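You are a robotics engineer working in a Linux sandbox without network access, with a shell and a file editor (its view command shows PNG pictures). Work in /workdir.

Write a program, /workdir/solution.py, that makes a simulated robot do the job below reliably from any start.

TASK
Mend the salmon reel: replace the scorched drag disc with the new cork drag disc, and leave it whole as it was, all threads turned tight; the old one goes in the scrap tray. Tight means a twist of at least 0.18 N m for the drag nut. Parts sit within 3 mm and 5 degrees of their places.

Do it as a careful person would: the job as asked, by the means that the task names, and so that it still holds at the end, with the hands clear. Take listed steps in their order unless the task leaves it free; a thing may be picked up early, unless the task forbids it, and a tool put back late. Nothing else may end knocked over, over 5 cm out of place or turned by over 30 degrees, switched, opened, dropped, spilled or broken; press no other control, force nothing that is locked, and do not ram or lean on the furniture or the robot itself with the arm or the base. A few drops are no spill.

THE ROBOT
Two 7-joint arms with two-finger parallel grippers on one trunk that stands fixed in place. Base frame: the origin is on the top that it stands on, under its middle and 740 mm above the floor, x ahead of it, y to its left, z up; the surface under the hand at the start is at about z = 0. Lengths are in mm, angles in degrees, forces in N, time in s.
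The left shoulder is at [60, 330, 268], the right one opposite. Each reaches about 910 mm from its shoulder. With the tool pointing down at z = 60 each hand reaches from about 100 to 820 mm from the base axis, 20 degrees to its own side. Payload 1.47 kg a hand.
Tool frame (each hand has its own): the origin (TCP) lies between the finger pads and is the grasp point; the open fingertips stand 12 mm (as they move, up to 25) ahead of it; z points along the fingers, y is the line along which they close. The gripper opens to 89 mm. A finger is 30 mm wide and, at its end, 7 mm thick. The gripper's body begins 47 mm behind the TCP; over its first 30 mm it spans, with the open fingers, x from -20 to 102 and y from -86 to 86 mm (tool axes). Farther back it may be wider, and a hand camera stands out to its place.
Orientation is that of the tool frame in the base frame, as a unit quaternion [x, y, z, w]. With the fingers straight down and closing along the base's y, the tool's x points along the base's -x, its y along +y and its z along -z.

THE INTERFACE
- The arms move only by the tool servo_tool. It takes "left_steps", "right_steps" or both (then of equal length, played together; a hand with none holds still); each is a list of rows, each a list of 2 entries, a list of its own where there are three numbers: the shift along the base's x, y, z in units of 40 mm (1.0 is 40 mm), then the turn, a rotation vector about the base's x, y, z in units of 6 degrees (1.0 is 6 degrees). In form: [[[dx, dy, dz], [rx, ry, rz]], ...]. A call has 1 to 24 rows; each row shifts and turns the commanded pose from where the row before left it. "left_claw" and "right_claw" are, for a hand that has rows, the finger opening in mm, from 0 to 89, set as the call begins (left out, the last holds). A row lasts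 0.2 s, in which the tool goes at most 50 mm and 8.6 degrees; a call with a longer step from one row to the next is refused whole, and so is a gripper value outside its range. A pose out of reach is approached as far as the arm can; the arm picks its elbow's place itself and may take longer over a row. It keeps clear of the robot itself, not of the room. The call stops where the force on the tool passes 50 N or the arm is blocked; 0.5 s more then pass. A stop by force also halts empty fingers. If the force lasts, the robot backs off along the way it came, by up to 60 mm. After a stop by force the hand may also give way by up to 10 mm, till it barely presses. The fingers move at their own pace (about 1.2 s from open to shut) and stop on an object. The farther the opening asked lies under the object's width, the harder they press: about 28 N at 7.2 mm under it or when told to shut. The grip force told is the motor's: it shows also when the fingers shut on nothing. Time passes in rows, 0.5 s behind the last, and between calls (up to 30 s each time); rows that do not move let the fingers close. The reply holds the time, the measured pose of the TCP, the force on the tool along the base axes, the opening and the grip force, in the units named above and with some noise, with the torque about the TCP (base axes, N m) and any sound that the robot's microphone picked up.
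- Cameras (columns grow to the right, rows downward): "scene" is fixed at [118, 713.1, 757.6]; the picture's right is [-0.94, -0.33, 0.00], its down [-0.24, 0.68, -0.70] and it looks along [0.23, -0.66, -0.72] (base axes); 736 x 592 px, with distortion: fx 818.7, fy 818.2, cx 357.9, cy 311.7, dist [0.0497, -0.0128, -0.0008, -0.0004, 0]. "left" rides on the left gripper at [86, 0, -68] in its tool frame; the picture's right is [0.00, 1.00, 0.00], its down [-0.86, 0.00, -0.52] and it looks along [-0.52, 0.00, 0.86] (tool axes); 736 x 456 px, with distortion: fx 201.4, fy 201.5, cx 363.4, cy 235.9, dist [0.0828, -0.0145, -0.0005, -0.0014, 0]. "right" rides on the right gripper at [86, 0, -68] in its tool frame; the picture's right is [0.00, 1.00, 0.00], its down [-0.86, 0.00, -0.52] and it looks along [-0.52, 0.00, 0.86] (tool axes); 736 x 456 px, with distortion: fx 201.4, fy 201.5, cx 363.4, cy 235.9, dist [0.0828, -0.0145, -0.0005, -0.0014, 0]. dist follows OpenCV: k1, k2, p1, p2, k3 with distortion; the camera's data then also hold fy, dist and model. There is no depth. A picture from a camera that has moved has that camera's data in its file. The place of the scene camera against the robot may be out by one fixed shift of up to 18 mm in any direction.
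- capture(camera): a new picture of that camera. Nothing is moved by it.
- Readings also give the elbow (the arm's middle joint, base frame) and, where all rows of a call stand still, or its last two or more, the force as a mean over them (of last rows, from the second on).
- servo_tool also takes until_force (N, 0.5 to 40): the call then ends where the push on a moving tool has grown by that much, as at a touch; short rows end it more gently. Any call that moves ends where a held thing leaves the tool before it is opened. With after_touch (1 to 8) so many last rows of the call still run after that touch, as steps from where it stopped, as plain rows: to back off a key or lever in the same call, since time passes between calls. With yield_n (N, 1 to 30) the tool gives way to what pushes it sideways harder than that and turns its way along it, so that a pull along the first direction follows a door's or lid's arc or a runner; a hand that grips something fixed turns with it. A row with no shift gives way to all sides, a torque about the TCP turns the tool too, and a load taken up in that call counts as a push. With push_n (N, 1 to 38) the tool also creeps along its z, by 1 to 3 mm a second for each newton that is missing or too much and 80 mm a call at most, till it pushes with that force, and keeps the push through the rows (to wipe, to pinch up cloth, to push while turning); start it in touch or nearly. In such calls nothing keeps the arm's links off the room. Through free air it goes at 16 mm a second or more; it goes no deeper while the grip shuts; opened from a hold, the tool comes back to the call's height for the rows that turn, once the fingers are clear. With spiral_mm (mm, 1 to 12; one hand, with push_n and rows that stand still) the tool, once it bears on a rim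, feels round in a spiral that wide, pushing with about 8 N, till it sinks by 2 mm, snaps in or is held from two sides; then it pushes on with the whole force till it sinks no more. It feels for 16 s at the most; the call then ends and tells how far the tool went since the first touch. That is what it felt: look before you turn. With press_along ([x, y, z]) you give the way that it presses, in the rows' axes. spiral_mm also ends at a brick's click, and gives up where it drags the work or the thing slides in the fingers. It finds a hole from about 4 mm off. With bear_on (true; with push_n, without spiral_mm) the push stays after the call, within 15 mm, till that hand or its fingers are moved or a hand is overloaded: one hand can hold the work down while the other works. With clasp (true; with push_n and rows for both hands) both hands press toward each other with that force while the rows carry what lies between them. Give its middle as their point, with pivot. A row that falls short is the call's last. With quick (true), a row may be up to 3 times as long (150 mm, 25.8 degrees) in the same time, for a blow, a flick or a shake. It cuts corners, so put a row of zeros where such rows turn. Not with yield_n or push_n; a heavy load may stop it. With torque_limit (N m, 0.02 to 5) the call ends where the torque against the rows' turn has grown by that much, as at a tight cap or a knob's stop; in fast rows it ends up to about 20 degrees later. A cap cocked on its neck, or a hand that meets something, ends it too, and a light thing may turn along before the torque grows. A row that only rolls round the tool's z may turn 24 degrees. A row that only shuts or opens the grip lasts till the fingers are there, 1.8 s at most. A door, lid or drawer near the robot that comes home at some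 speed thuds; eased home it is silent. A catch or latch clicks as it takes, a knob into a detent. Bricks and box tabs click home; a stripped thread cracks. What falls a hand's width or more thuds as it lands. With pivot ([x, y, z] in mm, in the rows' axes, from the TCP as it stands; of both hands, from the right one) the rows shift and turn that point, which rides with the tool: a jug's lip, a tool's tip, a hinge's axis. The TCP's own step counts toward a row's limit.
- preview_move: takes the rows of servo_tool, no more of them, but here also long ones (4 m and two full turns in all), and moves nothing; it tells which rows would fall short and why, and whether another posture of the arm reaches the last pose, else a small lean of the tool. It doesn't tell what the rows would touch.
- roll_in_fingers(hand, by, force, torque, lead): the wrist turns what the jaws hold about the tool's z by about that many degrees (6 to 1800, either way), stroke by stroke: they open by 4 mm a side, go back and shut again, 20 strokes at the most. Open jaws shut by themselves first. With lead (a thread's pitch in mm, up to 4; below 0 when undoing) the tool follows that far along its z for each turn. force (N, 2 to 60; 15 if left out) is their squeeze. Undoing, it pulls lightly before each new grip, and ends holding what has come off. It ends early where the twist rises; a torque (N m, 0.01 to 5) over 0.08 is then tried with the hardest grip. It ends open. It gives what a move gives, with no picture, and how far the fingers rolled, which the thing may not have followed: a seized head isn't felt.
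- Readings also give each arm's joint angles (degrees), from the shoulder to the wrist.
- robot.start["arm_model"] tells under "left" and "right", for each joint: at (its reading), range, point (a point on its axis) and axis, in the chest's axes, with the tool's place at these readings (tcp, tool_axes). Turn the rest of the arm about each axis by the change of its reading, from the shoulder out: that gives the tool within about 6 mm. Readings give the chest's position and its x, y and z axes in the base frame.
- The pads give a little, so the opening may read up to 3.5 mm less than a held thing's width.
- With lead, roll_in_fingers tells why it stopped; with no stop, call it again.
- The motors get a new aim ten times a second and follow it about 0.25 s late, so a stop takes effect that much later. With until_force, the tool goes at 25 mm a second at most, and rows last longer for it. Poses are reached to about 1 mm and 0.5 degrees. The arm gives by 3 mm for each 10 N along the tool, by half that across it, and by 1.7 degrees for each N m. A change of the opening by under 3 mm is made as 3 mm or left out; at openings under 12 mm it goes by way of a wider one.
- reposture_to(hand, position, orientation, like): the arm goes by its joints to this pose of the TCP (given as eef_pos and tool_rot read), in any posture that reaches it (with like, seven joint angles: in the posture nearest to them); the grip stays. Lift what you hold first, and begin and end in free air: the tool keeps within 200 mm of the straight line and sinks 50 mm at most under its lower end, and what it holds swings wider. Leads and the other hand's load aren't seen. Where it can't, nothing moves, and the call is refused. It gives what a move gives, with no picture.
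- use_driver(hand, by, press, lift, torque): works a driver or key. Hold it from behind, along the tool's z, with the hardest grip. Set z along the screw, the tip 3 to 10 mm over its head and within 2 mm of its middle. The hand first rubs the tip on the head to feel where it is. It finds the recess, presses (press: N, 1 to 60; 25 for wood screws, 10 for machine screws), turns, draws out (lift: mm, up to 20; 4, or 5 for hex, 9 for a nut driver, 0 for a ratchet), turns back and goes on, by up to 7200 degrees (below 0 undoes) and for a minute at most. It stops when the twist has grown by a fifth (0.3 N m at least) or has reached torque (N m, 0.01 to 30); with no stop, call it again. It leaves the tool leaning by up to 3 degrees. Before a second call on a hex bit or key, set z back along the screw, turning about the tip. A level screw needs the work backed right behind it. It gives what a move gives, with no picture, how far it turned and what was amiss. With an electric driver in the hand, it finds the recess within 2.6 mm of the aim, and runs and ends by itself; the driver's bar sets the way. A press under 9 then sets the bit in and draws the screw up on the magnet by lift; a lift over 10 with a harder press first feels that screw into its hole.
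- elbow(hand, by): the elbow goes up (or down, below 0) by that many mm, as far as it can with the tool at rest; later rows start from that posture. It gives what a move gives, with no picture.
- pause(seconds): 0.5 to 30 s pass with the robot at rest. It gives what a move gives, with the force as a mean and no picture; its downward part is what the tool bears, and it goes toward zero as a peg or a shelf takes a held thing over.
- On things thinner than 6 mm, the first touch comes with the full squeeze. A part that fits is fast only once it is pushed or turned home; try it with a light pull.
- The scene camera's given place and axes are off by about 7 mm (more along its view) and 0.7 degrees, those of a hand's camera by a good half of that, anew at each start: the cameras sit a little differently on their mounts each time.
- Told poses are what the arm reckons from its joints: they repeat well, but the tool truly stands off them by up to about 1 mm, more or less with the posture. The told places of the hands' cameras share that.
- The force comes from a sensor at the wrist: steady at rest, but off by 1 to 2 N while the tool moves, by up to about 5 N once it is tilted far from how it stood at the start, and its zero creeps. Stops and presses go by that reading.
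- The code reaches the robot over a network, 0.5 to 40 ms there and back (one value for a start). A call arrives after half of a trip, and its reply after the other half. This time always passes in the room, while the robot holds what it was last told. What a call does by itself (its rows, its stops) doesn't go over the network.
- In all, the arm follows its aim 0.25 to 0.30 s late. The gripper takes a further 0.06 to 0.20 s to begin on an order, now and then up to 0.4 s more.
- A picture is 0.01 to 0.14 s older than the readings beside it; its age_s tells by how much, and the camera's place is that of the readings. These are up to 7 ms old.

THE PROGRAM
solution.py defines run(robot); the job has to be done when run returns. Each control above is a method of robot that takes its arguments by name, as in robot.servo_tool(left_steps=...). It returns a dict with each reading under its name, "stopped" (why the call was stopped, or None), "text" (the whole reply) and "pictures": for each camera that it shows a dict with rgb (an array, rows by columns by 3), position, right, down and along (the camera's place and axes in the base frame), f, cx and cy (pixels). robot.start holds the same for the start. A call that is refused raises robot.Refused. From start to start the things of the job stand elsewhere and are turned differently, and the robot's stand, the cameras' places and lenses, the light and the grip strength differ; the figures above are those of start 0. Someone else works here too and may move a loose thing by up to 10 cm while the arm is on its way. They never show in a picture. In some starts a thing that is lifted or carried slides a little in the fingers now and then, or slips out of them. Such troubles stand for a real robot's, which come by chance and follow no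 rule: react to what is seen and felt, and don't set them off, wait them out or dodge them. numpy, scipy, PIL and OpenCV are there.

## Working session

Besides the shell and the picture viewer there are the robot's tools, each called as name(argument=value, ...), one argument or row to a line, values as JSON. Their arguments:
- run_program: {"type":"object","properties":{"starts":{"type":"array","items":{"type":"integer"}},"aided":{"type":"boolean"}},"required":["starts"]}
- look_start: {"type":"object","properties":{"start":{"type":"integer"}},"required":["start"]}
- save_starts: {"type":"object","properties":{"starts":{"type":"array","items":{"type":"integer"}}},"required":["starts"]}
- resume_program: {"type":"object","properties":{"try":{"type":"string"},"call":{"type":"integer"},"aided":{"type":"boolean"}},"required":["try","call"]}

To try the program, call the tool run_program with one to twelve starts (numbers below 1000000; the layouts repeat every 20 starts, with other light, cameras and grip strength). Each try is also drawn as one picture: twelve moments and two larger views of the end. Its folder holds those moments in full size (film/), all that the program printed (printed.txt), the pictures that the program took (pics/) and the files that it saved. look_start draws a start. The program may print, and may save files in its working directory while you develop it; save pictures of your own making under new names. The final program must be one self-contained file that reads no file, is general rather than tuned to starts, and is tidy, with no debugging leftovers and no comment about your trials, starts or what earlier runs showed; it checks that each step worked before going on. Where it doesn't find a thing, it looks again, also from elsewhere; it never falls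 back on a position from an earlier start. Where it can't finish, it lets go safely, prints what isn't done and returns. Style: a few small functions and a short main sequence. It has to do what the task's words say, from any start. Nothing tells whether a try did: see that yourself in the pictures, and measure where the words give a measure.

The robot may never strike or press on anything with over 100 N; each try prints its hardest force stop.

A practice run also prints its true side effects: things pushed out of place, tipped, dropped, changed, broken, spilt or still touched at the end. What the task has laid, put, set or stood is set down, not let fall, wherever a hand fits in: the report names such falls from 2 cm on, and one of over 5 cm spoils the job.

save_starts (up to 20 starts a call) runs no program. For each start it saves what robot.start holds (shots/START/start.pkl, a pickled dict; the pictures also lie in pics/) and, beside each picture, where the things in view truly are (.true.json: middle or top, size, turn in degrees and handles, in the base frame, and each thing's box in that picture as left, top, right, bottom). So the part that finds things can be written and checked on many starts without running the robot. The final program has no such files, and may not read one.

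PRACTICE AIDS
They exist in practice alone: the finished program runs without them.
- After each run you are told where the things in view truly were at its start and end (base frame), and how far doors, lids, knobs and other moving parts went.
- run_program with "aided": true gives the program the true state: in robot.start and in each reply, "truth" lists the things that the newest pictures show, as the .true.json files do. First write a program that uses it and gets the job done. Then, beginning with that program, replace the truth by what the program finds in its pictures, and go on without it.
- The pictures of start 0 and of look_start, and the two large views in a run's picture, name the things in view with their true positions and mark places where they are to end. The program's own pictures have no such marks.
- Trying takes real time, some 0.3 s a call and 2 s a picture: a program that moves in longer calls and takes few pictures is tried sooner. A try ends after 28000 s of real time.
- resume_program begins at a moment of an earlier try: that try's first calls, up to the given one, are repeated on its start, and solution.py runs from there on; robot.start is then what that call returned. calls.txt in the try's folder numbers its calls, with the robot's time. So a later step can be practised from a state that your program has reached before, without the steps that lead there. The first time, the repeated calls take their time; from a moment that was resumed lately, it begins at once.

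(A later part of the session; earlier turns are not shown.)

```bash
cd /workdir; cut -c1-260 runs/015_start11/printed.txt | head -120
```

```text
  1     1 r rise/_move2/move                   [389.6  38.  369. ] e[-179.9    0. ] f[ 0.   0.1 -0.5] t-0.01 w88.7 j[43, 4, 6, 89, 0, 87, -132] 
  2     2 r survey/stand_by/travel             [389.3  38.3 369.7] e[106.5   0.1] f[-0.3  0.1 -0.4] t0.01 w88.7 j[44, 4, 5, 89, 0, 87, -58] 
  3     5 r travel/_move2/move                 [ 345.6 -258.8  369.8] e[72.8 -0.2] f[ 0.   0.2 -0.6] t-0.01 w88.7 j[30, -36, -10, 125, -6, 90, -52] 
  4     8 r travel/_move2/move                 [ 318.9 -420.3  368.4] e[-0.3  0.2] f[-0.1  0.  -0.5] t0.01 w88.7 j[3, -40, -14, 127, -8, 93, -8] 
  5     8 r travel/_move2/move                 [ 320.2 -419.4  369.8] e[ 0.3 -0.2] f[-0.5  0.3 -0.4] t0.0 w88.7 j[3, -40, -14, 127, -9, 92, -8] 
  6    10 l new/search/travel                  [353.  365.6 370.7] e[-62.    0.2] f[ 0.2 -0.2  0. ] t-0.01 w88.7 j[41, -43, -29, 123, -20, 95, -45] 
  7    12 l travel/_move2/move                 [309.9 244.4 371.3] e[-88.2   0.2] f[-0.1 -0.3  0.1] t-0.01 w88.7 j[52, -44, -19, 127, -14, 95, -52] 
  8    14 l travel/_move2/move                 [270.2 130.7 371.1] e[-0.  -0.3] f[ 0.4 -0.1 -0.3] t-0.02 w88.7 j[30, -36, 9, 125, 5, 91, 38] 
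  9    15 l travel/_move2/move                 [269.6 130.2 370. ] e[-0.2 -0.3] f[0.2 0.  0. ] t0.0 w88.7 j[31, -36, 9, 125, 5, 90, 38] 
 10    16 l new/search/look                    [269.7 130.3 370.1] e[-0.2 -0.3] f[0. 0. 0.] t0.0 w88.7 j[30, -36, 9, 125, 5, 90, 38] 
 11 PIC new/search/look
      TRUTH cork drag disc [235. 441.  18.] yaw -104.0 tilt 0
      TRUTH reel spool [160. 150.  64.] yaw -90.0 tilt 0
      TRUTH thrust collar [160. 150.  84.] yaw -90.0 tilt 0
      TRUTH drag nut [160. 150. 101.] yaw -90.0 tilt 0
      TRUTH reel leaflet [399. 216. 133.] yaw -89.0 tilt 0
 12    18 l travel/_move2/move                 [290.2 300.1 370.4] e[-0.1  0.3] f[ 0.  -0.7 -0.1] t-0.01 w88.7 j[26, -48, -10, 131, -8, 97, 18] 
 13    19 l travel/_move2/move                 [290.3 299.9 369.4] e[ 0.5 -0.1] f[0.2 0.1 0.2] t-0.01 w88.7 j[26, -48, -10, 131, -8, 96, 19] 
 14    20 l new/search/look                    [290.4 299.7 369.7] e[ 0.5 -0.1] f[0.2 0.  0.2] t-0.01 w88.7 j[26, -48, -10, 131, -8, 96, 19] 
 15 PIC new/search/look
      TRUTH disc rest [235. 441.   7.] yaw -104.0 tilt 0
   == search ('spool', array([154.5, 139.5,  41. ]))
 16    21 l travel/_move2/move                 [233.9 203.5 369.9] e[-32.6  -0.1] f[-0.1 -0.1  0.1] t0.0 w88.7 j[40, -50, -2, 133, -2, 97, 6] 
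 17    23 l travel/_move2/move                 [154.6 139.1 369.3] e[-63.3   0.2] f[-0.3 -0.2  0. ] t-0.01 w88.7 j[53, -51, 6, 133, 4, 98, -6] 
 18    24 l travel/_move2/move                 [155.6 140.1 215.2] e[-64.    0.2] f[ 0.1 -0.2  0. ] t-0.01 w88.7 j[55, -56, 6, 161, 6, 76, -7] 
 19    25 l new/calibrate/look                 [155.5 140.3 215.4] e[-63.9   0. ] f[ 0.1 -0.2 -0.2] t-0.01 w88.7 j[55, -57, 6, 161, 6, 76, -7] 
 20 PIC new/calibrate/look
      TRUTH scrap tray [ 230. -160.   11.] yaw -90.0 tilt 0
 21    26 l new/calibrate/travel               [155.4 140.2 214.9] e[-163.6   -0.3] f[ 0.2 -0.2  0.2] t-0.01 w88.7 j[82, -58, -15, 160, -13, 77, -87] 
 22    27 l travel/_move2/move                 [154.5 150.2 215.1] e[-161.7    0.1] f[ 0.1 -0.1  0. ] t0.0 w88.7 j[81, -61, -14, 162, -13, 79, -86] 
 23    28 l travel/_move2/move                 [154.7 149.6 175.9] e[-162.2    0.1] f[0.1 0.  0.2] t-0.01 w88.7 j[80, -60, -16, 168, -15, 72, -86] 
 24    29 l new/calibrate/look                 [154.7 149.8 176. ] e[-162.2    0. ] f[ 0.2 -0.1  0. ] t-0.01 w88.7 j[80, -60, -16, 168, -15, 72, -86] 
 25 PIC new/calibrate/look
 26    31 l new/calibrate/travel               [154.6 149.7 175.5] e[-62.4   0.1] f[-0.1 -0.2 -0.4] t-0.01 w88.7 j[55, -58, 7, 168, 6, 70, -6] 
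 27    32 l travel/_move2/move                 [160.8 154.8 175.4] e[-60.1  -0. ] f[-0.1 -0.3 -0.2] t-0.01 w88.7 j[54, -59, 6, 168, 5, 70, -5] 
 28    32 l travel/_move2/move                 [161.  154.9 146.3] e[-60.3   0.1] f[ 0.3 -0.1 -0.1] t0.0 w88.7 j[54, -57, 6, 172, 6, 64, -5] 
 29    33 l new/calibrate/look                 [161.4 154.9 146.5] e[-60.3  -0. ] f[ 0.2 -0.1 -0.2] t0.0 w88.7 j[54, -57, 6, 172, 6, 64, -5] 
 30 PIC new/calibrate/look
 31    34 l rise/_move2/move                   [161.4 155.4 174.3] e[-60.2  -0.1] f[ 0.  -0.2  0. ] t-0.01 w88.7 j[54, -59, 6, 169, 5, 70, -5] 
 32    36 l new/calibrate/travel               [161.1 154.9 174. ] e[40.5  0.2] f[-0.1  0.2 -0.5] t0.0 w88.7 j[29, -64, 28, 167, 26, 76, 76] 
 33    36 l travel/_move2/move                 [161.1 154.6 174. ] e[39.8 -0.3] f[-0.1  0.1  0.1] t0.0 w88.7 j[30, -64, 28, 167, 26, 76, 76] 
 34    38 l calibrate/travel/lift_elbow        [161.2 154.4 174.1] e[39.8 -0.2] f[ 0.  -0.2 -0.3] t-0.01 w88.7 j[50, -59, 10, 168, 9, 70, 92] 
      > left hand out of reach, approached as far as the arm can: row 1
 35    38 l travel/_move2/move                 [161.1 154.5 175.5] e[39.8 -0.2] f[-0.1 -0.1 -0.1] t-0.01 w88.7 j[49, -59, 10, 168, 9, 71, 92] 
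 36    39 l new/calibrate/look                 [161.1 154.5 175.5] e[39.8 -0.2] f[-0.1 -0.1 -0.3] t-0.01 w88.7 j[49, -59, 10, 168, 9, 71, 92] 
 37 PIC new/calibrate/look
 38    40 l rise/_move2/move                   [160.9 155.2 199.9] e[39.8  0.2] f[ 0.  -0.2 -0.1] t0.0 w88.7 j[49, -61, 9, 165, 9, 75, 91] 
 39    42 l travel/_move2/move                 [161.  143.8 199.8] e[-11.6   0.1] f[ 0.3 -0.2 -0.1] t-0.01 w88.7 j[64, -56, -2, 163, -2, 73, 52] 
 40    43 l travel/_move2/move                 [161.  143.8 200. ] e[-11.5  -0.4] f[ 0.  -0.2 -0.1] t-0.01 w88.7 j[64, -57, -2, 164, -2, 73, 52] 
 41    44 l new/calibrate/look                 [161.  143.9 199.8] e[-11.5  -0.3] f[ 0.1 -0.1 -0.1] t-0.01 w88.7 j[64, -57, -2, 164, -2, 73, 52] 
 42 PIC new/calibrate/look
   == calibrate ([-2.97, -3.79, 8.51, -0.08, -0.34, -0.37], [159.7, 149.8, 0.0], np.float64(89.72989917266844))
 43    45 l rise/_move2/move                   [160.1 144.6 370.5] e[-11.5  -0.3] f[ 0.1 -0.3 -0.3] t-0.01 w88.7 j[64, -51, -1, 133, -1, 98, 51] 
 44    47 l travel/_move2/move                 [261.6 254.4 370.4] e[-1.1 -0.1] f[0.2 0.  0. ] t-0.01 w88.7 j[56, -54, -18, 132, -14, 101, 42] 
 45    48 l travel/_move2/move                 [319.8 419.4 369.9] e[0.2 0.2] f[-0.1 -0.1 -0.1] t0.0 w88.7 j[53, -58, -36, 124, -31, 106, 23] 
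 46    50 l stand_by/travel/lift_elbow         [319.9 418.9 369.9] e[0.1 0.2] f[ 0.  -0.2  0. ] t0.01 w88.7 j[7, -41, -16, 126, -10, 93, -6] 
      > left hand out of reach, approached as far as the arm can: row 1
 47    51 l travel/_move2/move                 [320.3 419.8 369.8] e[ 0.1 -0.1] f[ 0.2 -0.3 -0.3] t0.0 w88.7 j[7, -41, -16, 127, -10, 93, -6] 
 48    52 r travel/_move2/move                 [ 280.  -277.   370.2] e[27.8  0.2] f[-0.3  0.5 -0.1] t0.01 w88.7 j[16, -48, -1, 132, -1, 96, -13] 
 49    54 r travel/_move2/move                 [ 242.  -142.3  369.6] e[56.2 -0.3] f[-0.1  0.  -0.2] t0.02 w88.7 j[29, -42, 10, 128, 7, 93, -20] 
 50    56 r travel/_move2/move                 [158.9 150.6 369.2] e[78.4  0.1] f[-0.3 -0.5  0.1] t0.0 w88.7 j[38, 4, 42, 90, -3, 87, 2] 
 51    57 r calibrate/travel/lift_elbow        [160.  150.  369.1] e[78.2  0. ] f[-0.3  0.2 -0.3] t0.01 w88.7 j[38, 4, 42, 90, -2, 87, 2] 
      > right hand out of reach, approached as far as the arm can: row 1
 52    59 r travel/_move2/move                 [159.  150.1 215.3] e[78.2  0. ] f[ 0.2  0.2 -0.1] t0.01 w88.7 j[38, 6, 41, 114, -4, 62, 3] 
 53    60 r new/calibrate/look                 [159.  150.1 215.3] e[78.2  0. ] f[ 0.  -0.1  0. ] t0.01 w88.7 j[38, 6, 41, 114, -4, 62, 3] 
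 54 PIC new/calibrate/look
 55    62 r new/calibrate/travel               [159.  150.4 215.3] e[-22.    0.1] f[-0.2  0.1  0.3] t-0.01 w88.7 j[44, 6, 35, 114, -4, 62, 103] 
 56    63 r travel/_move2/move                 [163.1 153.9 214.8] e[-21.8   0.1] f[-0.2  0.4 -0.3] t0.01 w88.7 j[44, 7, 35, 113, -4, 62, 103] 
 57    64 r calibrate/travel/lift_elbow        [162.8 154.  214.9] e[-21.7   0.1] f[-0.2  0.1 -0.3] t0.01 w88.7 j[44, 7, 35, 113, -4, 62, 103] 
      > right hand out of reach, approached as far as the arm can: row 1
 58    64 r travel/_move2/move                 [162.9 152.9 175.9] e[-21.7   0. ] f[-0.2 -0.4  0. ] t-0.01 w88.7 j[44, 9, 35, 117, -6, 56, 104] 
 59    65 r new/calibrate/look                 [162.8 153.3 175.2] e[-21.8  -0.1] f[-0.3  0.4  0. ] t0.0 w88.7 j[45, 9, 35, 116, -6, 56, 104] 
 60 PIC new/calibrate/look
 61    67 r new/calibrate/travel               [163.2 153.1 175.4] e[78.  -0.1] f[-0.2  0.4 -0.1] t0.02 w88.7 j[36, 10, 44, 117, -9, 56, 6] 
 62    68 r travel/_move2/move                 [161.8 146.3 175.4] e[77.7 -0.2] f[-0.5  0.3  0. ] t-0.01 w88.7 j[36, 9, 44, 118, -8, 55, 6] 
 63    68 r calibrate/travel/lift_elbow        [161.9 145.8 175.3] e[77.7 -0.2] f[ 0.2  0.2 -0.3] t0.0 w88.7 j[36, 9, 44, 118, -7, 55, 6] 
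      > right hand out of reach, approached as far as the arm can: row 1
 64    69 r travel/_move2/move                 [161.9 147.2 145. ] e[78.2  0.2] f[-0.3  0.3 -0.3] t0.01 w88.7 j[37, 12, 43, 120, -11, 52, 8] 
 65    70 r new/calibrate/look                 [161.8 146.8 144.7] e[78.2  0.2] f[ 0.   0.4 -0.2] t0.01 w88.7 j[36, 12, 43, 120, -11, 52, 8] 
 66 PIC new/calibrate/look
 67    71 r rise/_move2/move                   [162.5 147.3 175.1] e[78.2  0.1] f[ 0.   0.1 -0.5] t0.0 w88.7 j[36, 9, 44, 118, -8, 56, 5] 
 68    72 r new/calibrate/travel               [162.4 147.5 175.4] e[115.9   0.1] f[ 0.1  0.1 -0.1] t0.01 w88.7 j[32, 10, 48, 118, -9, 56, -32] 
      > right hand out of reach, approached as far as the arm can: row 3 (row 3: the arm would meet the other arm; short by 0.0 mm and 20.0 degrees)
 69    73 r travel/_move2/move                 [162.3 147.5 175.4] e[115.8   0.1] f[ 0.2  0.2 -0.1] t0.01 w88.7 j[32, 10, 48, 118, -9, 56, -31] 
      > right hand out of reach, approached as far as the arm can: row 1 (row 1: the arm would meet the other arm; short by 1.0 mm and 8.0 degrees)
 70    74 r calibrate/travel/lift_elbow        [162.3 147.5 175.4] e[115.8   0.1] f[0.4 0.1 0.1] t0.01 w88.7 j[32, 10, 48, 118, -9, 56, -31] 
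      > right hand out of reach, approached as far as the arm can: row 1
 71    74 r travel/_move2/move                 [162.3 147.5 175.4] e[115.8   0.1] f[ 0.1  0.  -0.2] t0.01 w88.7 j[32, 10, 48, 118, -9, 56, -31] 
      > right hand out of reach, approached as far as the arm can: row 1 (row 1: the arm would meet the other arm; short by 1.0 mm and 8.0 degrees)
 72    75 r new/calibrate/look                 [162.3 147.5 175.4] e[115.8   0.1] f[ 0.2  0.  -0.3] t0.01 w88.7 j[32, 10, 48, 118, -9, 56, -31] 
 73 PIC new/calibrate/look
   == calibrate ([-2.38, 1.61, 2.96, -0.34, -0.09, 0.03], [159.67, 150.27, 0.0], np.float64(90.19002507320236))
 74    77 r rise/_move2/move                   [162.  146.7 369.8] e[115.7   0. ] f[ 0.   0.2 -0.3] t0.0 w88.7 j[31, 4, 49, 91, -3, 87, -36] 
 75    78 r new/search/travel                  [161.9 146.8 369.8] e[34.2  0. ] f[0.2 0.1 0.3] t0.01 w88.7 j[35, 4, 45, 91, -2, 87, 46] 
 76    81 r travel/_move2/move                 [ 269.9 -130.7  369.8] e[0.5 0.1] f[-0.4  0.2  0. ] t0.0 w88.7 j[21, -38, 15, 125, 9, 91, 32] 
 77    81 r travel/_move2/move                 [ 270.4 -129.4  369.8] e[-0.1  0.1] f[-0.2  0.   0.2] t0.0 w88.7 j[20, -37, 15, 125, 9, 91, 33] 
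 78    82 r new/search/look                    [ 270.3 -129.5  369.7] e[-0.1  0.1] f[ 0.1 -0.1  0.3] t0.0 w88.7 j[20, -37, 15, 125, 9, 91, 33] 
 79 PIC new/search/look
 80    84 r travel/_move2/move                 [ 289.  -300.4  369.7] e[ 0.  -0.1] f[-0.2  0.3 -0.1] t0.01 w88.7 j[15, -47, -4, 131, -3, 96, 12] 
 81    85 r travel/_move2/move                 [ 290.8 -299.7  370.4] e[0.  0.1] f[0.2 0.3 0.1] t0.01 w88.7 j[15, -47, -5, 131, -3, 96, 12] 
 82    86 r new/search/look                    [ 290.8 -299.7  370.6] e[0. 0.] f[0.2 0.1 0.3] t0.0 w88.7 j[15, -47, -5, 131, -3, 96, 12] 
 83 PIC new/search/look
   == search ('scrap tray', array([ 231.8, -159.1,    0. ]))
 84    87 r travel/_move2/move                 [ 319.8 -420.3  370.3] e[ 0.  -0.1] f[-0.1  0.1  0. ] t0.0 w88.7 j[12, -42, -19, 126, -13, 94, -3] 
 85    88 r travel/_move2/move                 [ 320.  -419.6  370.3] e[ 0.  -0.1] f[ 0.2  0.1 -0.2] t0.0 w88.7 j[12, -42, -19, 126, -13, 94, -3] 
 86    89 r new/survey/look                    [ 320.4 -419.2  370.3] e[ 0.  -0.1] f[-0.2  0.1 -0.2] t0.01 w88.7 j[12, -42, -19, 126, -13, 94, -3] 
 87 PIC new/survey/look
   == survey {'spool': array([ 339.8, -316.1,    0. ]), 'drag nut': array([ 348.8, -214.1,    0. ]), 'thrust collar': array([ 396.8, -400.1,    0. ])}
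 88    91 r travel/_move2/move                 [ 280.5 -277.5  369.8] e[30.5 -0.1] f[ 0.1 -0.2 -0.1] t0.01 w88.7 j[25, -48, -6, 132, -5, 96, -10] 
 89    92 r travel/_move2/move                 [ 241.1 -139.6  370.2] e[61.8  0.5] f[-0.3  0.  -0.6] t0.0 w88.7 j[39, -41, 5, 128, 3, 93, -19] 
 90    95 r travel/_move2/move                 [159.8 150.1 370.3] e[89.8  0.1] f[-0.1  0.2 -0.6] t0.0 w88.7 j[50, 4, 29, 90, -2, 87, -10] 
 91    96 r travel/lift_elbow                  [160.2 149.6 370.5] e[89.8  0. ] f[ 0.2 -0.1 -0.5] t0.0 w88.7 j[50, 4, 29, 90, -2, 87, -10] 
      > right hand out of reach, approached as far as the arm can: row 1
 92    97 r travel/_move2/move                 [159.5 150.2 164.8] e[89.8  0.1] f[ 0.1 -0.1 -0.6] t0.01 w88.7 j[50, 9, 29, 118, -5, 54, -8] 
 93    99 r _move2/move                        [159.5 151.1 154.7] e[90.4 -0.1] f[0.1 0.1 0. ] t0.01 w88.7 j[50, 10, 29, 119, -6, 52, -8] 
ERR [-0.2  0.8 -0.3]
 94   100 r                                    [159.6 151.1 154.9] e[90.4 -0.1] f[0.1 0.1 0. ] t0.01 w88.7 j[50, 10, 29, 119, -6, 52, -8] 
ERR rest [-0.1  0.8 -0.1]
 95   101 r                                    [159.6 151.1 154.8] e[90.4 -0.1] f[ 0.2  0.1 -0.2] t0.01 w88.7 j[50, 10, 29, 119, -6, 52, -8] 
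ERR rest [-0.1  0.8 -0.2]
```

```bash
cd /workdir; cut -c1-230 runs/015_start11/printed.txt | sed -n '120,260p' | grep -v 'out of reach, approached as far as the arm can: row 1$'
```

```text
ERR rest [-0.1  0.8 -0.2]
 96   102 r _move2/move                        [158.9 150.1 155.1] e[90.4 -0.1] f[-0.2  0.2  0. ] t0.01 w88.7 j[50, 10, 30, 119, -6, 52, -8] 
ERR [-0.8 -0.2  0.1]
 97   102 r _move2/move                        [159.7 149.3 155. ] e[90.3 -0.1] f[-0.1  0.5  0. ] t0.0 w88.7 j[50, 10, 29, 119, -6, 52, -8] 
ERR [ 0. -1.  0.]
 98   103 r _move2/move                        [160.6 150.2 154.9] e[90.4 -0.1] f[ 0.   0.  -0.2] t0.01 w88.7 j[50, 10, 29, 119, -6, 52, -8] 
ERR [ 0.9 -0.1 -0.1]
 99   104 r _move2/move                        [164.  148.4 165.3] e[90.3 -0.1] f[-0.4  0.1 -0.3] t0.0 w88.7 j[49, 9, 29, 118, -5, 54, -9] 
ERR [-0.7  1.1  0.3]
100   105 r                                    [164.  148.5 165.3] e[90.4 -0.1] f[-0.2  0.  -0.1] t0.0 w88.7 j[49, 9, 29, 118, -5, 54, -9] 
ERR rest [-0.7  1.2  0.3]
101   106 r                                    [164.  148.5 165.3] e[90.4 -0.1] f[-0.3 -0.2 -0.4] t0.0 w88.7 j[49, 9, 29, 118, -5, 54, -9] 
ERR rest [-0.7  1.2  0.3]
102   106 r _move2/move                        [165.1 146.5 165.5] e[90.4 -0.2] f[-0.1  0.3 -0.1] t0.0 w88.7 j[49, 8, 29, 119, -5, 54, -9] 
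ERR [ 0.4 -0.8  0.5]
103   107 r _move2/move                        [165.  147.5 164.2] e[90.4 -0.1] f[-0.2 -0.4 -0.3] t0.0 w88.7 j[49, 9, 29, 119, -5, 54, -9] 
ERR [ 0.3  0.2 -0.8]
104   108 r _move2/move                        [165.  147.9 165.4] e[90.4 -0.1] f[-0.3 -0.1 -0.1] t0.01 w88.7 j[49, 9, 29, 119, -5, 54, -9] 
ERR [0.3 0.6 0.4]
105   108 r _move2/move                        [158.8 150.2 144.8] e[90.4 -0. ] f[-0.2 -0.4 -0.2] t0.02 w88.7 j[50, 11, 29, 120, -7, 51, -7] 
ERR [-0.9 -0.1 -0.2]
106   109 r                                    [159.  150.2 145.1] e[90.4 -0.1] f[ 0.1 -0.4 -0.3] t0.02 w88.7 j[50, 11, 29, 120, -7, 51, -7] 
ERR rest [-0.7 -0.1  0.1]
107   110 r                                    [159.  150.2 145.1] e[90.4 -0.1] f[ 0.1 -0.3 -0.5] t0.02 w88.7 j[50, 11, 29, 120, -7, 51, -7] 
ERR rest [-0.7 -0.1  0.1]
108   111 r _move2/move                        [160.  149.7 145.2] e[90.3 -0.1] f[-0.1  0.  -0.4] t0.01 w88.7 j[50, 11, 29, 120, -6, 51, -7] 
ERR [ 0.3 -0.6  0.2]
109   112 r _move2/move                        [159.6 151.1 145.4] e[90.4 -0.1] f[-0.3  0.2 -0.1] t0.01 w88.7 j[50, 11, 29, 120, -7, 51, -7] 
ERR [-0.1  0.8  0.4]
110   113 r _move2/move                        [159.7 149.5 144.2] e[90.4 -0.1] f[-0.4  0.1  0.1] t0.01 w88.7 j[50, 11, 29, 120, -7, 51, -7] 
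ERR [ 0.  -0.8 -0.8]
111   113 r rise/_move2/move                   [159.6 149.4 165.7] e[90.4 -0.2] f[ 0.1  0.2 -0.3] t0.0 w88.7 j[50, 9, 30, 119, -5, 54, -8] 
112   116 r travel/_move2/move                 [ 274.2 -148.5  164.3] e[100.   -0.3] f[ 0.   0.1 -0.2] t0.0 w88.7 j[38, -34, 2, 159, 2, 56, -61] 
113   117 r travel/_move2/move                 [ 339.5 -316.2  166.6] e[90.2  0. ] f[ 0.  -0.2 -0.2] t-0.01 w88.7 j[20, -36, -17, 158, -12, 57, -77] 
114   118 r travel/_move2/move                 [ 340.4 -315.2  165. ] e[90.1  0.5] f[-0.1 -0.2 -0.1] t0.0 w88.7 j[20, -36, -17, 158, -12, 57, -77] 
115   119 r _move2/move                        [ 339.8 -315.3   54.1] e[90.2  0.5] f[ 0.2 -0.3 -0.5] t0.01 w88.7 j[21, -16, -21, 166, -13, 30, -78] 
116   120 r rise/_move2/move                   [ 340.2 -315.   165.5] e[90.1  0.4] f[0.  0.3 0.1] t0.0 w88.7 j[20, -36, -16, 158, -12, 57, -77] 
117   122 r travel/_move2/move                 [ 273.2 -142.5  165.1] e[100.4   0.1] f[-0.2 -0.2 -0.1] t0.01 w88.7 j[39, -34, 3, 158, 2, 56, -60] 
118   124 r travel/_move2/move                 [159.7 149.8 165.3] e[89.8  0.1] f[ 0.  -0.3 -0.2] t0.0 w88.7 j[50, 9, 29, 118, -5, 54, -8] 
119   125 r travel/lift_elbow                  [159.6 149.7 165.8] e[89.8 -0.1] f[-0.1 -0.4 -0.2] t0.0 w88.7 j[50, 9, 29, 118, -5, 54, -8] 
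120   125 r travel/_move2/move                 [160.1 150.2 164.8] e[89.8 -0.1] f[ 0.   0.  -0.1] t0.0 w88.7 j[50, 9, 29, 118, -5, 54, -8] 
121   127 r rise/_move2/move                   [160.  149.7 370.1] e[89.8 -0.2] f[ 0.2  0.3 -0.2] t0.01 w88.7 j[49, 3, 30, 90, -2, 87, -10] 
122   129 r travel/_move2/move                 [ 242.9 -146.4  369.7] e[60.7  0.1] f[ 0.   0.  -0.1] t0.0 w88.7 j[38, -42, 4, 129, 3, 93, -20] 
123   131 r travel/_move2/move                 [ 281.4 -283.1  370.8] e[29.1 -0.1] f[-0.4  0.1  0.3] t0.01 w88.7 j[24, -48, -7, 132, -5, 96, -10] 
124   132 r travel/_move2/move                 [ 321.  -420.3  369.8] e[0.2 0. ] f[-0.5  0.3 -0.6] t0.01 w88.7 j[11, -41, -18, 126, -12, 93, -4] 
125   133 r travel/_move2/move                 [ 320.2 -418.8  369.8] e[0.1 0. ] f[-0.1  0.1 -0.4] t0.0 w88.7 j[11, -42, -18, 127, -12, 93, -4] 
126   134 l travel/_move2/move                 [294.7 277.6 370.3] e[-0.8  0.1] f[ 0.1 -0.4 -0.5] t-0.01 w88.7 j[10, -45, 1, 130, 1, 95, 11] 
127   136 l travel/_move2/move                 [270.  130.3 369.9] e[-0.3  0.1] f[ 0.2 -0.2 -0.3] t-0.01 w88.7 j[14, -38, 19, 125, 12, 92, 29] 
128   136 l travel/_move2/move                 [270.  130.5 369.7] e[ 0.2 -0.3] f[ 0.  -0.2 -0.2] t-0.01 w88.7 j[14, -39, 19, 125, 12, 92, 29] 
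129   137 l new/search/look                    [270.8 129.9 369.7] e[ 0.1 -0.3] f[ 0.  -0.3 -0.1] t-0.01 w88.7 j[14, -39, 19, 125, 12, 92, 29] 
130 PIC new/search/look
131   139 l travel/_move2/move                 [289.6 300.5 369.9] e[0.1 0. ] f[ 0.   0.  -0.2] t0.0 w88.7 j[10, -47, -1, 131, -1, 96, 9] 
132   140 l travel/_move2/move                 [290.3 299.8 369.5] e[0.2 0.1] f[ 0.  -0.4  0. ] t0.0 w88.7 j[10, -47, -1, 131, -1, 96, 9] 
133   141 l new/search/look                    [290.3 299.8 369.6] e[0.2 0.1] f[ 0.  -0.5 -0.2] t-0.01 w88.7 j[10, -47, -1, 131, -1, 96, 9] 
134 PIC new/search/look
   == search ('cork disc', array([233.8, 440.5,  13. ]))
135   143 l new/locate/travel                  [290.2 299.8 369.9] e[-130.5    0.2] f[ 0.1 -0.5 -0.4] t0.0 w88.7 j[52, -54, -23, 130, -19, 101, -96] 
136   144 l travel/_move2/move                 [232.8 440.9 370.1] e[-89.6   0. ] f[0. 0. 0.] t-0.02 w88.7 j[31, -65, -26, 131, -25, 110, -79] 
137   146 l locate/travel/lift_elbow           [233.6 440.2 370.3] e[-89.6   0.1] f[-0.1 -0.2 -0.2] t-0.01 w88.7 j[-20, -52, -6, 133, -5, 99, -114] 
138   147 l travel/_move2/move                 [233.3 441.3 221.5] e[-90.1  -0.2] f[-0.1 -0.1 -0.2] t-0.01 w88.7 j[-22, -59, -8, 161, -7, 78, -115] 
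139   149 l locate/_move2/move                 [233.9 440.5 222.5] e[-90.1  -0.2] f[ 0.3 -0.2 -0.3] t-0.01 w70.1 j[-22, -59, -8, 160, -7, 78, -115] 
140   150 l new/locate/look                    [233.9 440.5 222.5] e[-90.1  -0.2] f[ 0.2 -0.2 -0.2] t-0.01 w70.1 j[-22, -59, -8, 160, -7, 78, -115] 
141 PIC new/locate/look
142   151 l locate/_move2/move                 [234.7 440.4 111.3] e[-90.1   0.1] f[ 0.  -0.3 -0.4] t0.0 w70.1 j[-24, -51, -11, 176, -11, 55, -114] 
143   152 l new/locate/look                    [234.9 440.5 111.5] e[-90.1   0.2] f[ 0.1 -0.1 -0.2] t-0.01 w70.1 j[-24, -51, -11, 176, -11, 55, -114] 
144 PIC new/locate/look
   == locate ('cork disc', np.True_, array([234.3, 439.9,  13. ]))
```

```bash
cd /workdir; grep -E 'ERR|==|would meet|TRUTH' runs/015_start4/printed.txt | cut -c1-230; cat dev/m1.py
```

```text
      TRUTH cork drag disc [118. 171.  18.] yaw -122.0 tilt 0
      TRUTH reel spool [160. -50.  64.] yaw -90.0 tilt 0
      TRUTH thrust collar [160. -50.  84.] yaw -90.0 tilt 0
      TRUTH drag nut [160. -50. 101.] yaw -90.0 tilt 0
      TRUTH reel leaflet [446. -10. 133.] yaw -81.0 tilt 0
      TRUTH scrap tray [ 230. -360.   11.] yaw -90.0 tilt 0
      TRUTH disc rest [118. 171.   7.] yaw -122.0 tilt 0
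   == search ('spool', array([162.4, -43.1,  41. ]))
   == calibrate ([1.84, -0.45, -5.97, -0.04, -0.1, -0.06], [159.9, -49.52, 0.0], np.float64(90.4073917347519))
   == calibrate ([2.74, -0.7, -9.65, -0.23, 0.27, 0.07], [160.16, -49.72, 0.0], np.float64(89.44635612840207))
   == search ('scrap tray', array([ 231. , -358.7,    0. ]))
   == survey {'spool': array([ 267. , -518.7,    0. ]), 'drag nut': array([ 189. , -581.7,    0. ]), 'thrust collar': array([ 330. , -596.7,    0. ])}
ERR [ 0.3  0.1 -0.5]
ERR rest [ 0.3  0.2 -0.2]
ERR rest [ 0.3  0.2 -0.2]
ERR [ 0.3  0.2 -0.2]
ERR [ 0.3  0.2 -0.2]
ERR [-1.1 -0.1  0.9]
ERR [ 0.7 -0.2 -0.4]
ERR rest [ 0.6 -0.2 -0.5]
ERR rest [ 0.6 -0.2 -0.5]
ERR [-0.3  0.5  0.4]
ERR [ 0.6 -0.3 -0.7]
ERR [-0.1  0.1  0.2]
ERR [-0.7 -0.3  0.4]
ERR rest [-0.4 -0.3  0.4]
ERR rest [-0.4 -0.3  0.4]
ERR [0.1 0.8 0.3]
ERR [-0.4 -0.2 -1. ]
ERR [ 0.5 -0.7  0.3]
   == search ('cork disc', array([120.4, 170.9,  13. ]))
   == locate ('cork disc', np.True_, array([118.4, 170.9,  13. ]))
import numpy as np, cv2, pickle
from scipy.spatial.transform import Rotation as Rot
np.set_printoptions(suppress=True)
UP = np.array([0., 0, 1])
class Trouble(Exception): pass
def hand(yaw, lean=0.):
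    return Rot.from_euler('ZYX', [yaw, lean, 180], degrees=True)
def at(xy, z): return np.array([xy[0], xy[1], z], float)
def tip(w): return np.sqrt(55**2 - (w / 2 - 9)**2) - 30
class Arm:
    def __init__(s, robot, side):
        s.robot, s.side = robot, side
        s.sign = 1 if side == 'left' else -1
        s.base = np.array([60., 330. * s.sign]); s.n = 0
        s.read(robot.start)
    def read(s, rep):
        s.rep = rep
        s.pos = np.array(rep[s.side + '_eef_pos'], float)
        s.rot = Rot.from_quat(rep[s.side + '_tool_rot'])
        s.force = np.array(rep[s.side + '_wrist_force']); s.torque = np.array(rep[s.side + '_torque'])
        s.width = rep[s.side + '_grip_width']; s.joints = np.array(rep[s.side + '_joint angles'])
        return rep['stopped']
    def show(s, tag=''):
        e = s.rot.as_euler('ZYX', degrees=True)
        print(f"{tag:10s} t={s.rep['time']:.1f} {s.side[0]} p={s.pos.round(1)} e={e.round(1)} f={s.force} t={s.torque} w={s.width} j={s.joints.round().astype(int)} stop={s.rep['stopped']}")
        for l in s.rep['text'].split('\n'):
            if l and not l.startswith(('left_', 'right_', 'chest', 'time')): print('      >', l[:300])
    def by(s, shift=(0,0,0), turn=(0,0,0), step=40., swing=8., rest=0, claw=None, **kw):
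        shift, turn = np.array(shift, float), np.array(turn, float)
        n = int(max(1, np.ceil(np.linalg.norm(shift) / step), np.ceil(np.linalg.norm(turn) / swing)))
        rows = [[(shift / n / 40).tolist(), (turn / n / 6).tolist()]] * n + [[[0,0,0],[0,0,0]]] * rest
        if claw is not None: kw[s.side + '_claw'] = float(claw)
        for i in range(0, len(rows), 24):
            stop = s.read(s.robot.servo_tool(**{s.side + '_steps': rows[i:i+24]}, **kw))
            if stop: return stop
    def to(s, pos, rot=None, **kw):
        rot = s.rot if rot is None else rot
        r = s.by(pos - s.pos, (rot * s.rot.inv()).as_rotvec(degrees=True), **kw)
        if np.linalg.norm(pos - s.pos) > 3 and 'until_force' not in kw: s.show(f'SHORT {pos}')
        return r
    def grip(s, w): s.by(claw=w)
    def heading(s, p):
        d = p[:2] - s.base
        return np.degrees(np.arctan2(d[1], d[0]))
    def facing(s, p):
        d = np.linalg.norm(p[:2] - s.base)
        if d < 175: return hand(s.heading(p), np.degrees(np.arcsin((200 - d) / 247)))
        if d > 670: return hand(s.heading(p), np.degrees(np.arcsin((660 - d) / 247)))
        return hand(-90 * s.sign)
    def posture(s, pos, rot, like=None):
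        if like is None:
            h = s.heading(pos); yaw = rot.as_euler('ZYX', degrees=True)[0]
            like = [-s.sign * h, -20, 0, 110, 0, 90, s.sign * ((yaw - h + 180) % 360 - 180)]
        s.read(s.robot.reposture_to(hand=s.side, position=[float(x) for x in pos], orientation=rot.as_quat().tolist(), like=[float(x) for x in like]))
        s.show('posture')
    def pic(s, name):
        rep = s.robot.capture(camera=s.side); s.n += 1
        pickle.dump({'pic': rep['pictures'][s.side], 'pos': s.pos, 'rot': s.rot.as_quat(), 'w': s.width, 'truth': rep.get('truth')}, open(f'{s.side[0]}{s.n:02d}_{name}.pkl', 'wb'))
        for t in rep.get('truth') or []:
            if 'centre' in t:
                c = np.array(t['centre'])
                if 'leaflet' not in t['name'] and (t['name'] not in T or np.abs(T[t['name']] - c).max() > 0.5): print('      truth', t['name'], c, t['yaw'], t['tilt'])
                T[t['name']] = c
T = {}
def touch(A, d, force=3, step=2.):
    return A.by(d, step=step, until_force=force)
def over(A, p, z=170, rot=None, **kw):
    rot = A.facing(p) if rot is None else rot
    if A.pos[2] < z - 5: A.to(at(A.pos, z))
    A.to(at(p, A.pos[2]), rot, **kw)
    A.to(at(p, z), rot, rest=1)
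def calib(A, c):
    h = A.heading(c)
    for k, (dy, off, z) in enumerate([(0, 0, 190), (-100, 60, 170), (0, 86, 160), (100, 60, 170)]):
        r = hand(h + dy); p = at(c, z) - off * r.apply([1, 0, 0])
        if k == 0: over(A, c, z, r)
        else: A.to(p, r, rest=2)
        A.show('cal'); A.pic('cal')
def unscrew(R, c):
    h = R.heading(c)
    over(R, c, 150, hand(h - 140), claw=50)
    R.to(at(c, 130)); R.to(at(c, 122), step=3, until_force=4); R.to(at(c, 122), rest=1); R.show('at nut')
    z = 122
    for i in range(15):
        R.grip(20); R.by(rest=2); R.show('grip')
        z0 = R.pos[2]
        if i == 0:
            for k in range(6):
                R.by(turn=(0, 0, 5), rest=2); R.show('break')
            R.by(turn=(0, 0, 250), swing=23, push_n=4, press_along=[0, 0, 1])
        else:
            R.by(turn=(0, 0, 280), swing=23.5, push_n=4, press_along=[0, 0, 1])
        R.show('stroke')
        if R.pos[2] - z0 > 5: break
        z += 0.97
        R.grip(48); R.by(turn=(0, 0, -280), swing=23.5); R.to(at(c, z), hand(h - 140))
    R.to(at(c, 170)); R.by(turn=(0, 0, -100), swing=23); R.pic('nut_held')
def put_down(A, spot, z, name, opening):
    over(A, spot, 170); A.to(at(spot, z + 12)); touch(A, -25 * UP); A.show('set ' + name)
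    A.grip(opening); A.to(at(spot, 120)); A.pic('set_' + name)
def fetch(A, name, tname, z, w):
    over(A, T[tname], 170, claw=w + 16); A.pic('far_' + name)
    p = T[tname]; r = A.facing(p)
    if abs(r.as_euler('ZYX', degrees=True)[1]) < 1:
        A.to(at(p, 120) - 86 * r.apply([1, 0, 0]), r, rest=2); A.pic('top_' + name)
    p = T[tname]; r = A.facing(p); ax = r.apply([0, 0, 1])
    g = at(p, z) - (tip(w) * ax)
    A.to(g + 60 * UP, r, rest=2); A.pic('near_' + name); A.show('near')
    A.to(g + 25 * UP, r); A.to(g, r, step=4, until_force=4); A.to(g, r, rest=1); A.show('at ' + name); A.pic('at_' + name)
    A.grip(w - 12); A.by(rest=2); A.show('grip'); A.pic('grip_' + name)
    A.to(at(A.pos, 170)); A.pic('held_' + name)
    return A.rot.inv().apply(at(p, z) - g)
def put_on(A, c, off, drop, seat, name, w, rot):
    """off: point between the fingertips in tool axes, which is `drop` above the underside of the part"""
    over(A, c, 180, rot); o = rot.apply(off)
    A.to(at(c, 101 + 8 + drop) - o, rot, rest=2); A.pic('over_' + name); A.show('over')
    goal = at(c, seat + drop) - o
    for k in range(6):
        stop = touch(A, (goal[2] - 4 - A.pos[2]) * UP, 4, 3); A.by(rest=2); A.show('touch %.1f' % (A.pos[2] - goal[2]))
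        if A.pos[2] - goal[2] < 2.5: break
        A.by(rest=2, push_n=8, spiral_mm=4, press_along=[0, 0, -1]); A.show('spiral %.1f' % (A.pos[2] - goal[2]))
    A.pic('on_' + name)
    if name != 'nut':
        A.grip(w + 12); A.to(at(A.pos, 170), step=20); A.pic('left_' + name)
def run(robot):
    L, R = Arm(robot, 'left'), Arm(robot, 'right')
    L.to(at(L.pos, 400)); R.to(at(R.pos, 400))
    R.posture(np.array([300., -400, 380]), hand(0)); R.pic('survey')
    L.posture(np.array([250., 150, 380]), hand(-45)); L.pic('survey')
    c = T['reel spool']
    calib(L, c); L.to(at(L.pos, 380)); L.posture(np.array([300., 400, 380]), hand(0)); L.pic('wait')
    calib(R, c)
    unscrew(R, c)
    x = max(c[0] + 70, 290)
    put_down(R, np.array([x + 70, c[1] - 480]), 33, 'nut', 52)
    over(R, c, 170, claw=38); R.pic('collar_on'); R.to(at(c, 125)); R.to(at(c, 106.5), step=4, until_force=4); R.to(at(c, 106.5), rest=1)
    R.grip(10); R.by(rest=2); R.show('grip'); touch(R, 25 * UP, 10, 5); R.to(at(c, 170)); R.pic('collar_held')
    put_down(R, np.array([x + 70, c[1] - 550]), 27, 'collar', 38)
    over(R, c, 170, claw=44); R.pic('spool_on'); R.to(at(c, 115)); R.to(at(c, 95), step=4, until_force=4); R.to(at(c, 95), rest=1)
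    R.grip(15); R.by(rest=2); R.show('grip'); touch(R, 68 * UP, 15, 5); R.show('lifted'); R.pic('spool_held')
    R.to(at(c, 400)); R.pic('frame')
    R.to(np.array([350., -60, 400]), hand(0), step=25)
    rr = Rot.from_matrix(np.c_[[1, 0, 0], [0, 0, -1], [0, 1, 0]]); lr = Rot.from_matrix(np.c_[[1, 0, 0], [0, 0, 1], [0, -1, 0]])
    R.to(np.array([350., -45, 400]), rr, swing=6); R.show('tug')
    L.posture(np.array([350., 100, 400]), lr, [28, -33, -11, 153, 94, 71, -31])
    L.to(np.array([350., 100, 400]), lr, claw=58, rest=1); L.pic('under')
    L.to(np.array([350., 45, 400]), lr); touch(L, [0, -20, 0]); L.show('touch')
    L.by((0, 3, 0)); L.grip(30); L.by(rest=2); L.show('grip'); L.pic('old_grip')
    touch(L, [0, 15, 0], 20); L.to(np.array([350., 150, 400]), lr); L.show('pulled'); L.pic('old_held')
    R.read(L.rep); R.to(np.array([350., -60, 400]), hand(0), swing=6); R.show('back')
    spot = np.array([x - 40, c[1] - 500])
    R.to(at(spot, 400), hand(90), step=30)
    put_down(R, spot, 54, 'spool', 44); R.to(np.array([330., -600, 380]), hand(0)); R.show('wait')
    L.posture(np.array([300., 150, 400]), hand(-90)); L.pic('frame')
    t = T['scrap tray']
    over(L, t, 200); L.pic('tray'); L.show('tray'); t = T['scrap tray']
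    over(L, t, 60); touch(L, -40 * UP); L.show('tray'); L.grip(52); L.to(at(L.pos, 200)); L.pic('tray_full')
    L.to(at(L.pos, 330)); L.to(at(c, 330), hand(-90)); L.show('back')
    off = fetch(L, 'cork', 'cork drag disc', 14, 46)
    lean = L.rot.as_euler('ZYX', degrees=True)[1]
    put_on(L, c, off, 1, 32, 'cork', 46, hand(-90, lean))
    L.to(at(L.pos, 380)); L.posture(np.array([300., 400, 380]), hand(0))
    R.to(at(spot, 380), hand(90))
    off = fetch(R, 'spool', 'reel spool', 29.5, 28)
    put_on(R, c, off, 29.5, 41, 'spool', 28, hand(90))
    off = fetch(R, 'collar', 'thrust collar', 1.5, 22)
    put_on(R, c, off, 1.5, 80, 'collar', 22, hand(90))
    off = fetch(R, 'nut', 'drag nut', 9, 36)
    put_on(R, c, off, 9, 98, 'nut', 36, hand(R.heading(c) + 140))
    h = R.heading(c)
    for i in range(14):
        stop = R.by(turn=(0, 0, -280), swing=12, push_n=4, torque_limit=0.1); R.show('screw')
        if stop:
            for k in range(12):
                R.by(turn=(0, 0, -3), rest=2); R.show('tight')
                if abs(R.torque[2]) > 0.27: break
            break
        z = R.pos[2]
        R.grip(48); R.by(turn=(0, 0, 280), swing=23.5); R.to(at(c, z + 1), hand(h + 140)); R.grip(20)
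    R.grip(55); R.to(at(c, 200)); R.pic('end')
```

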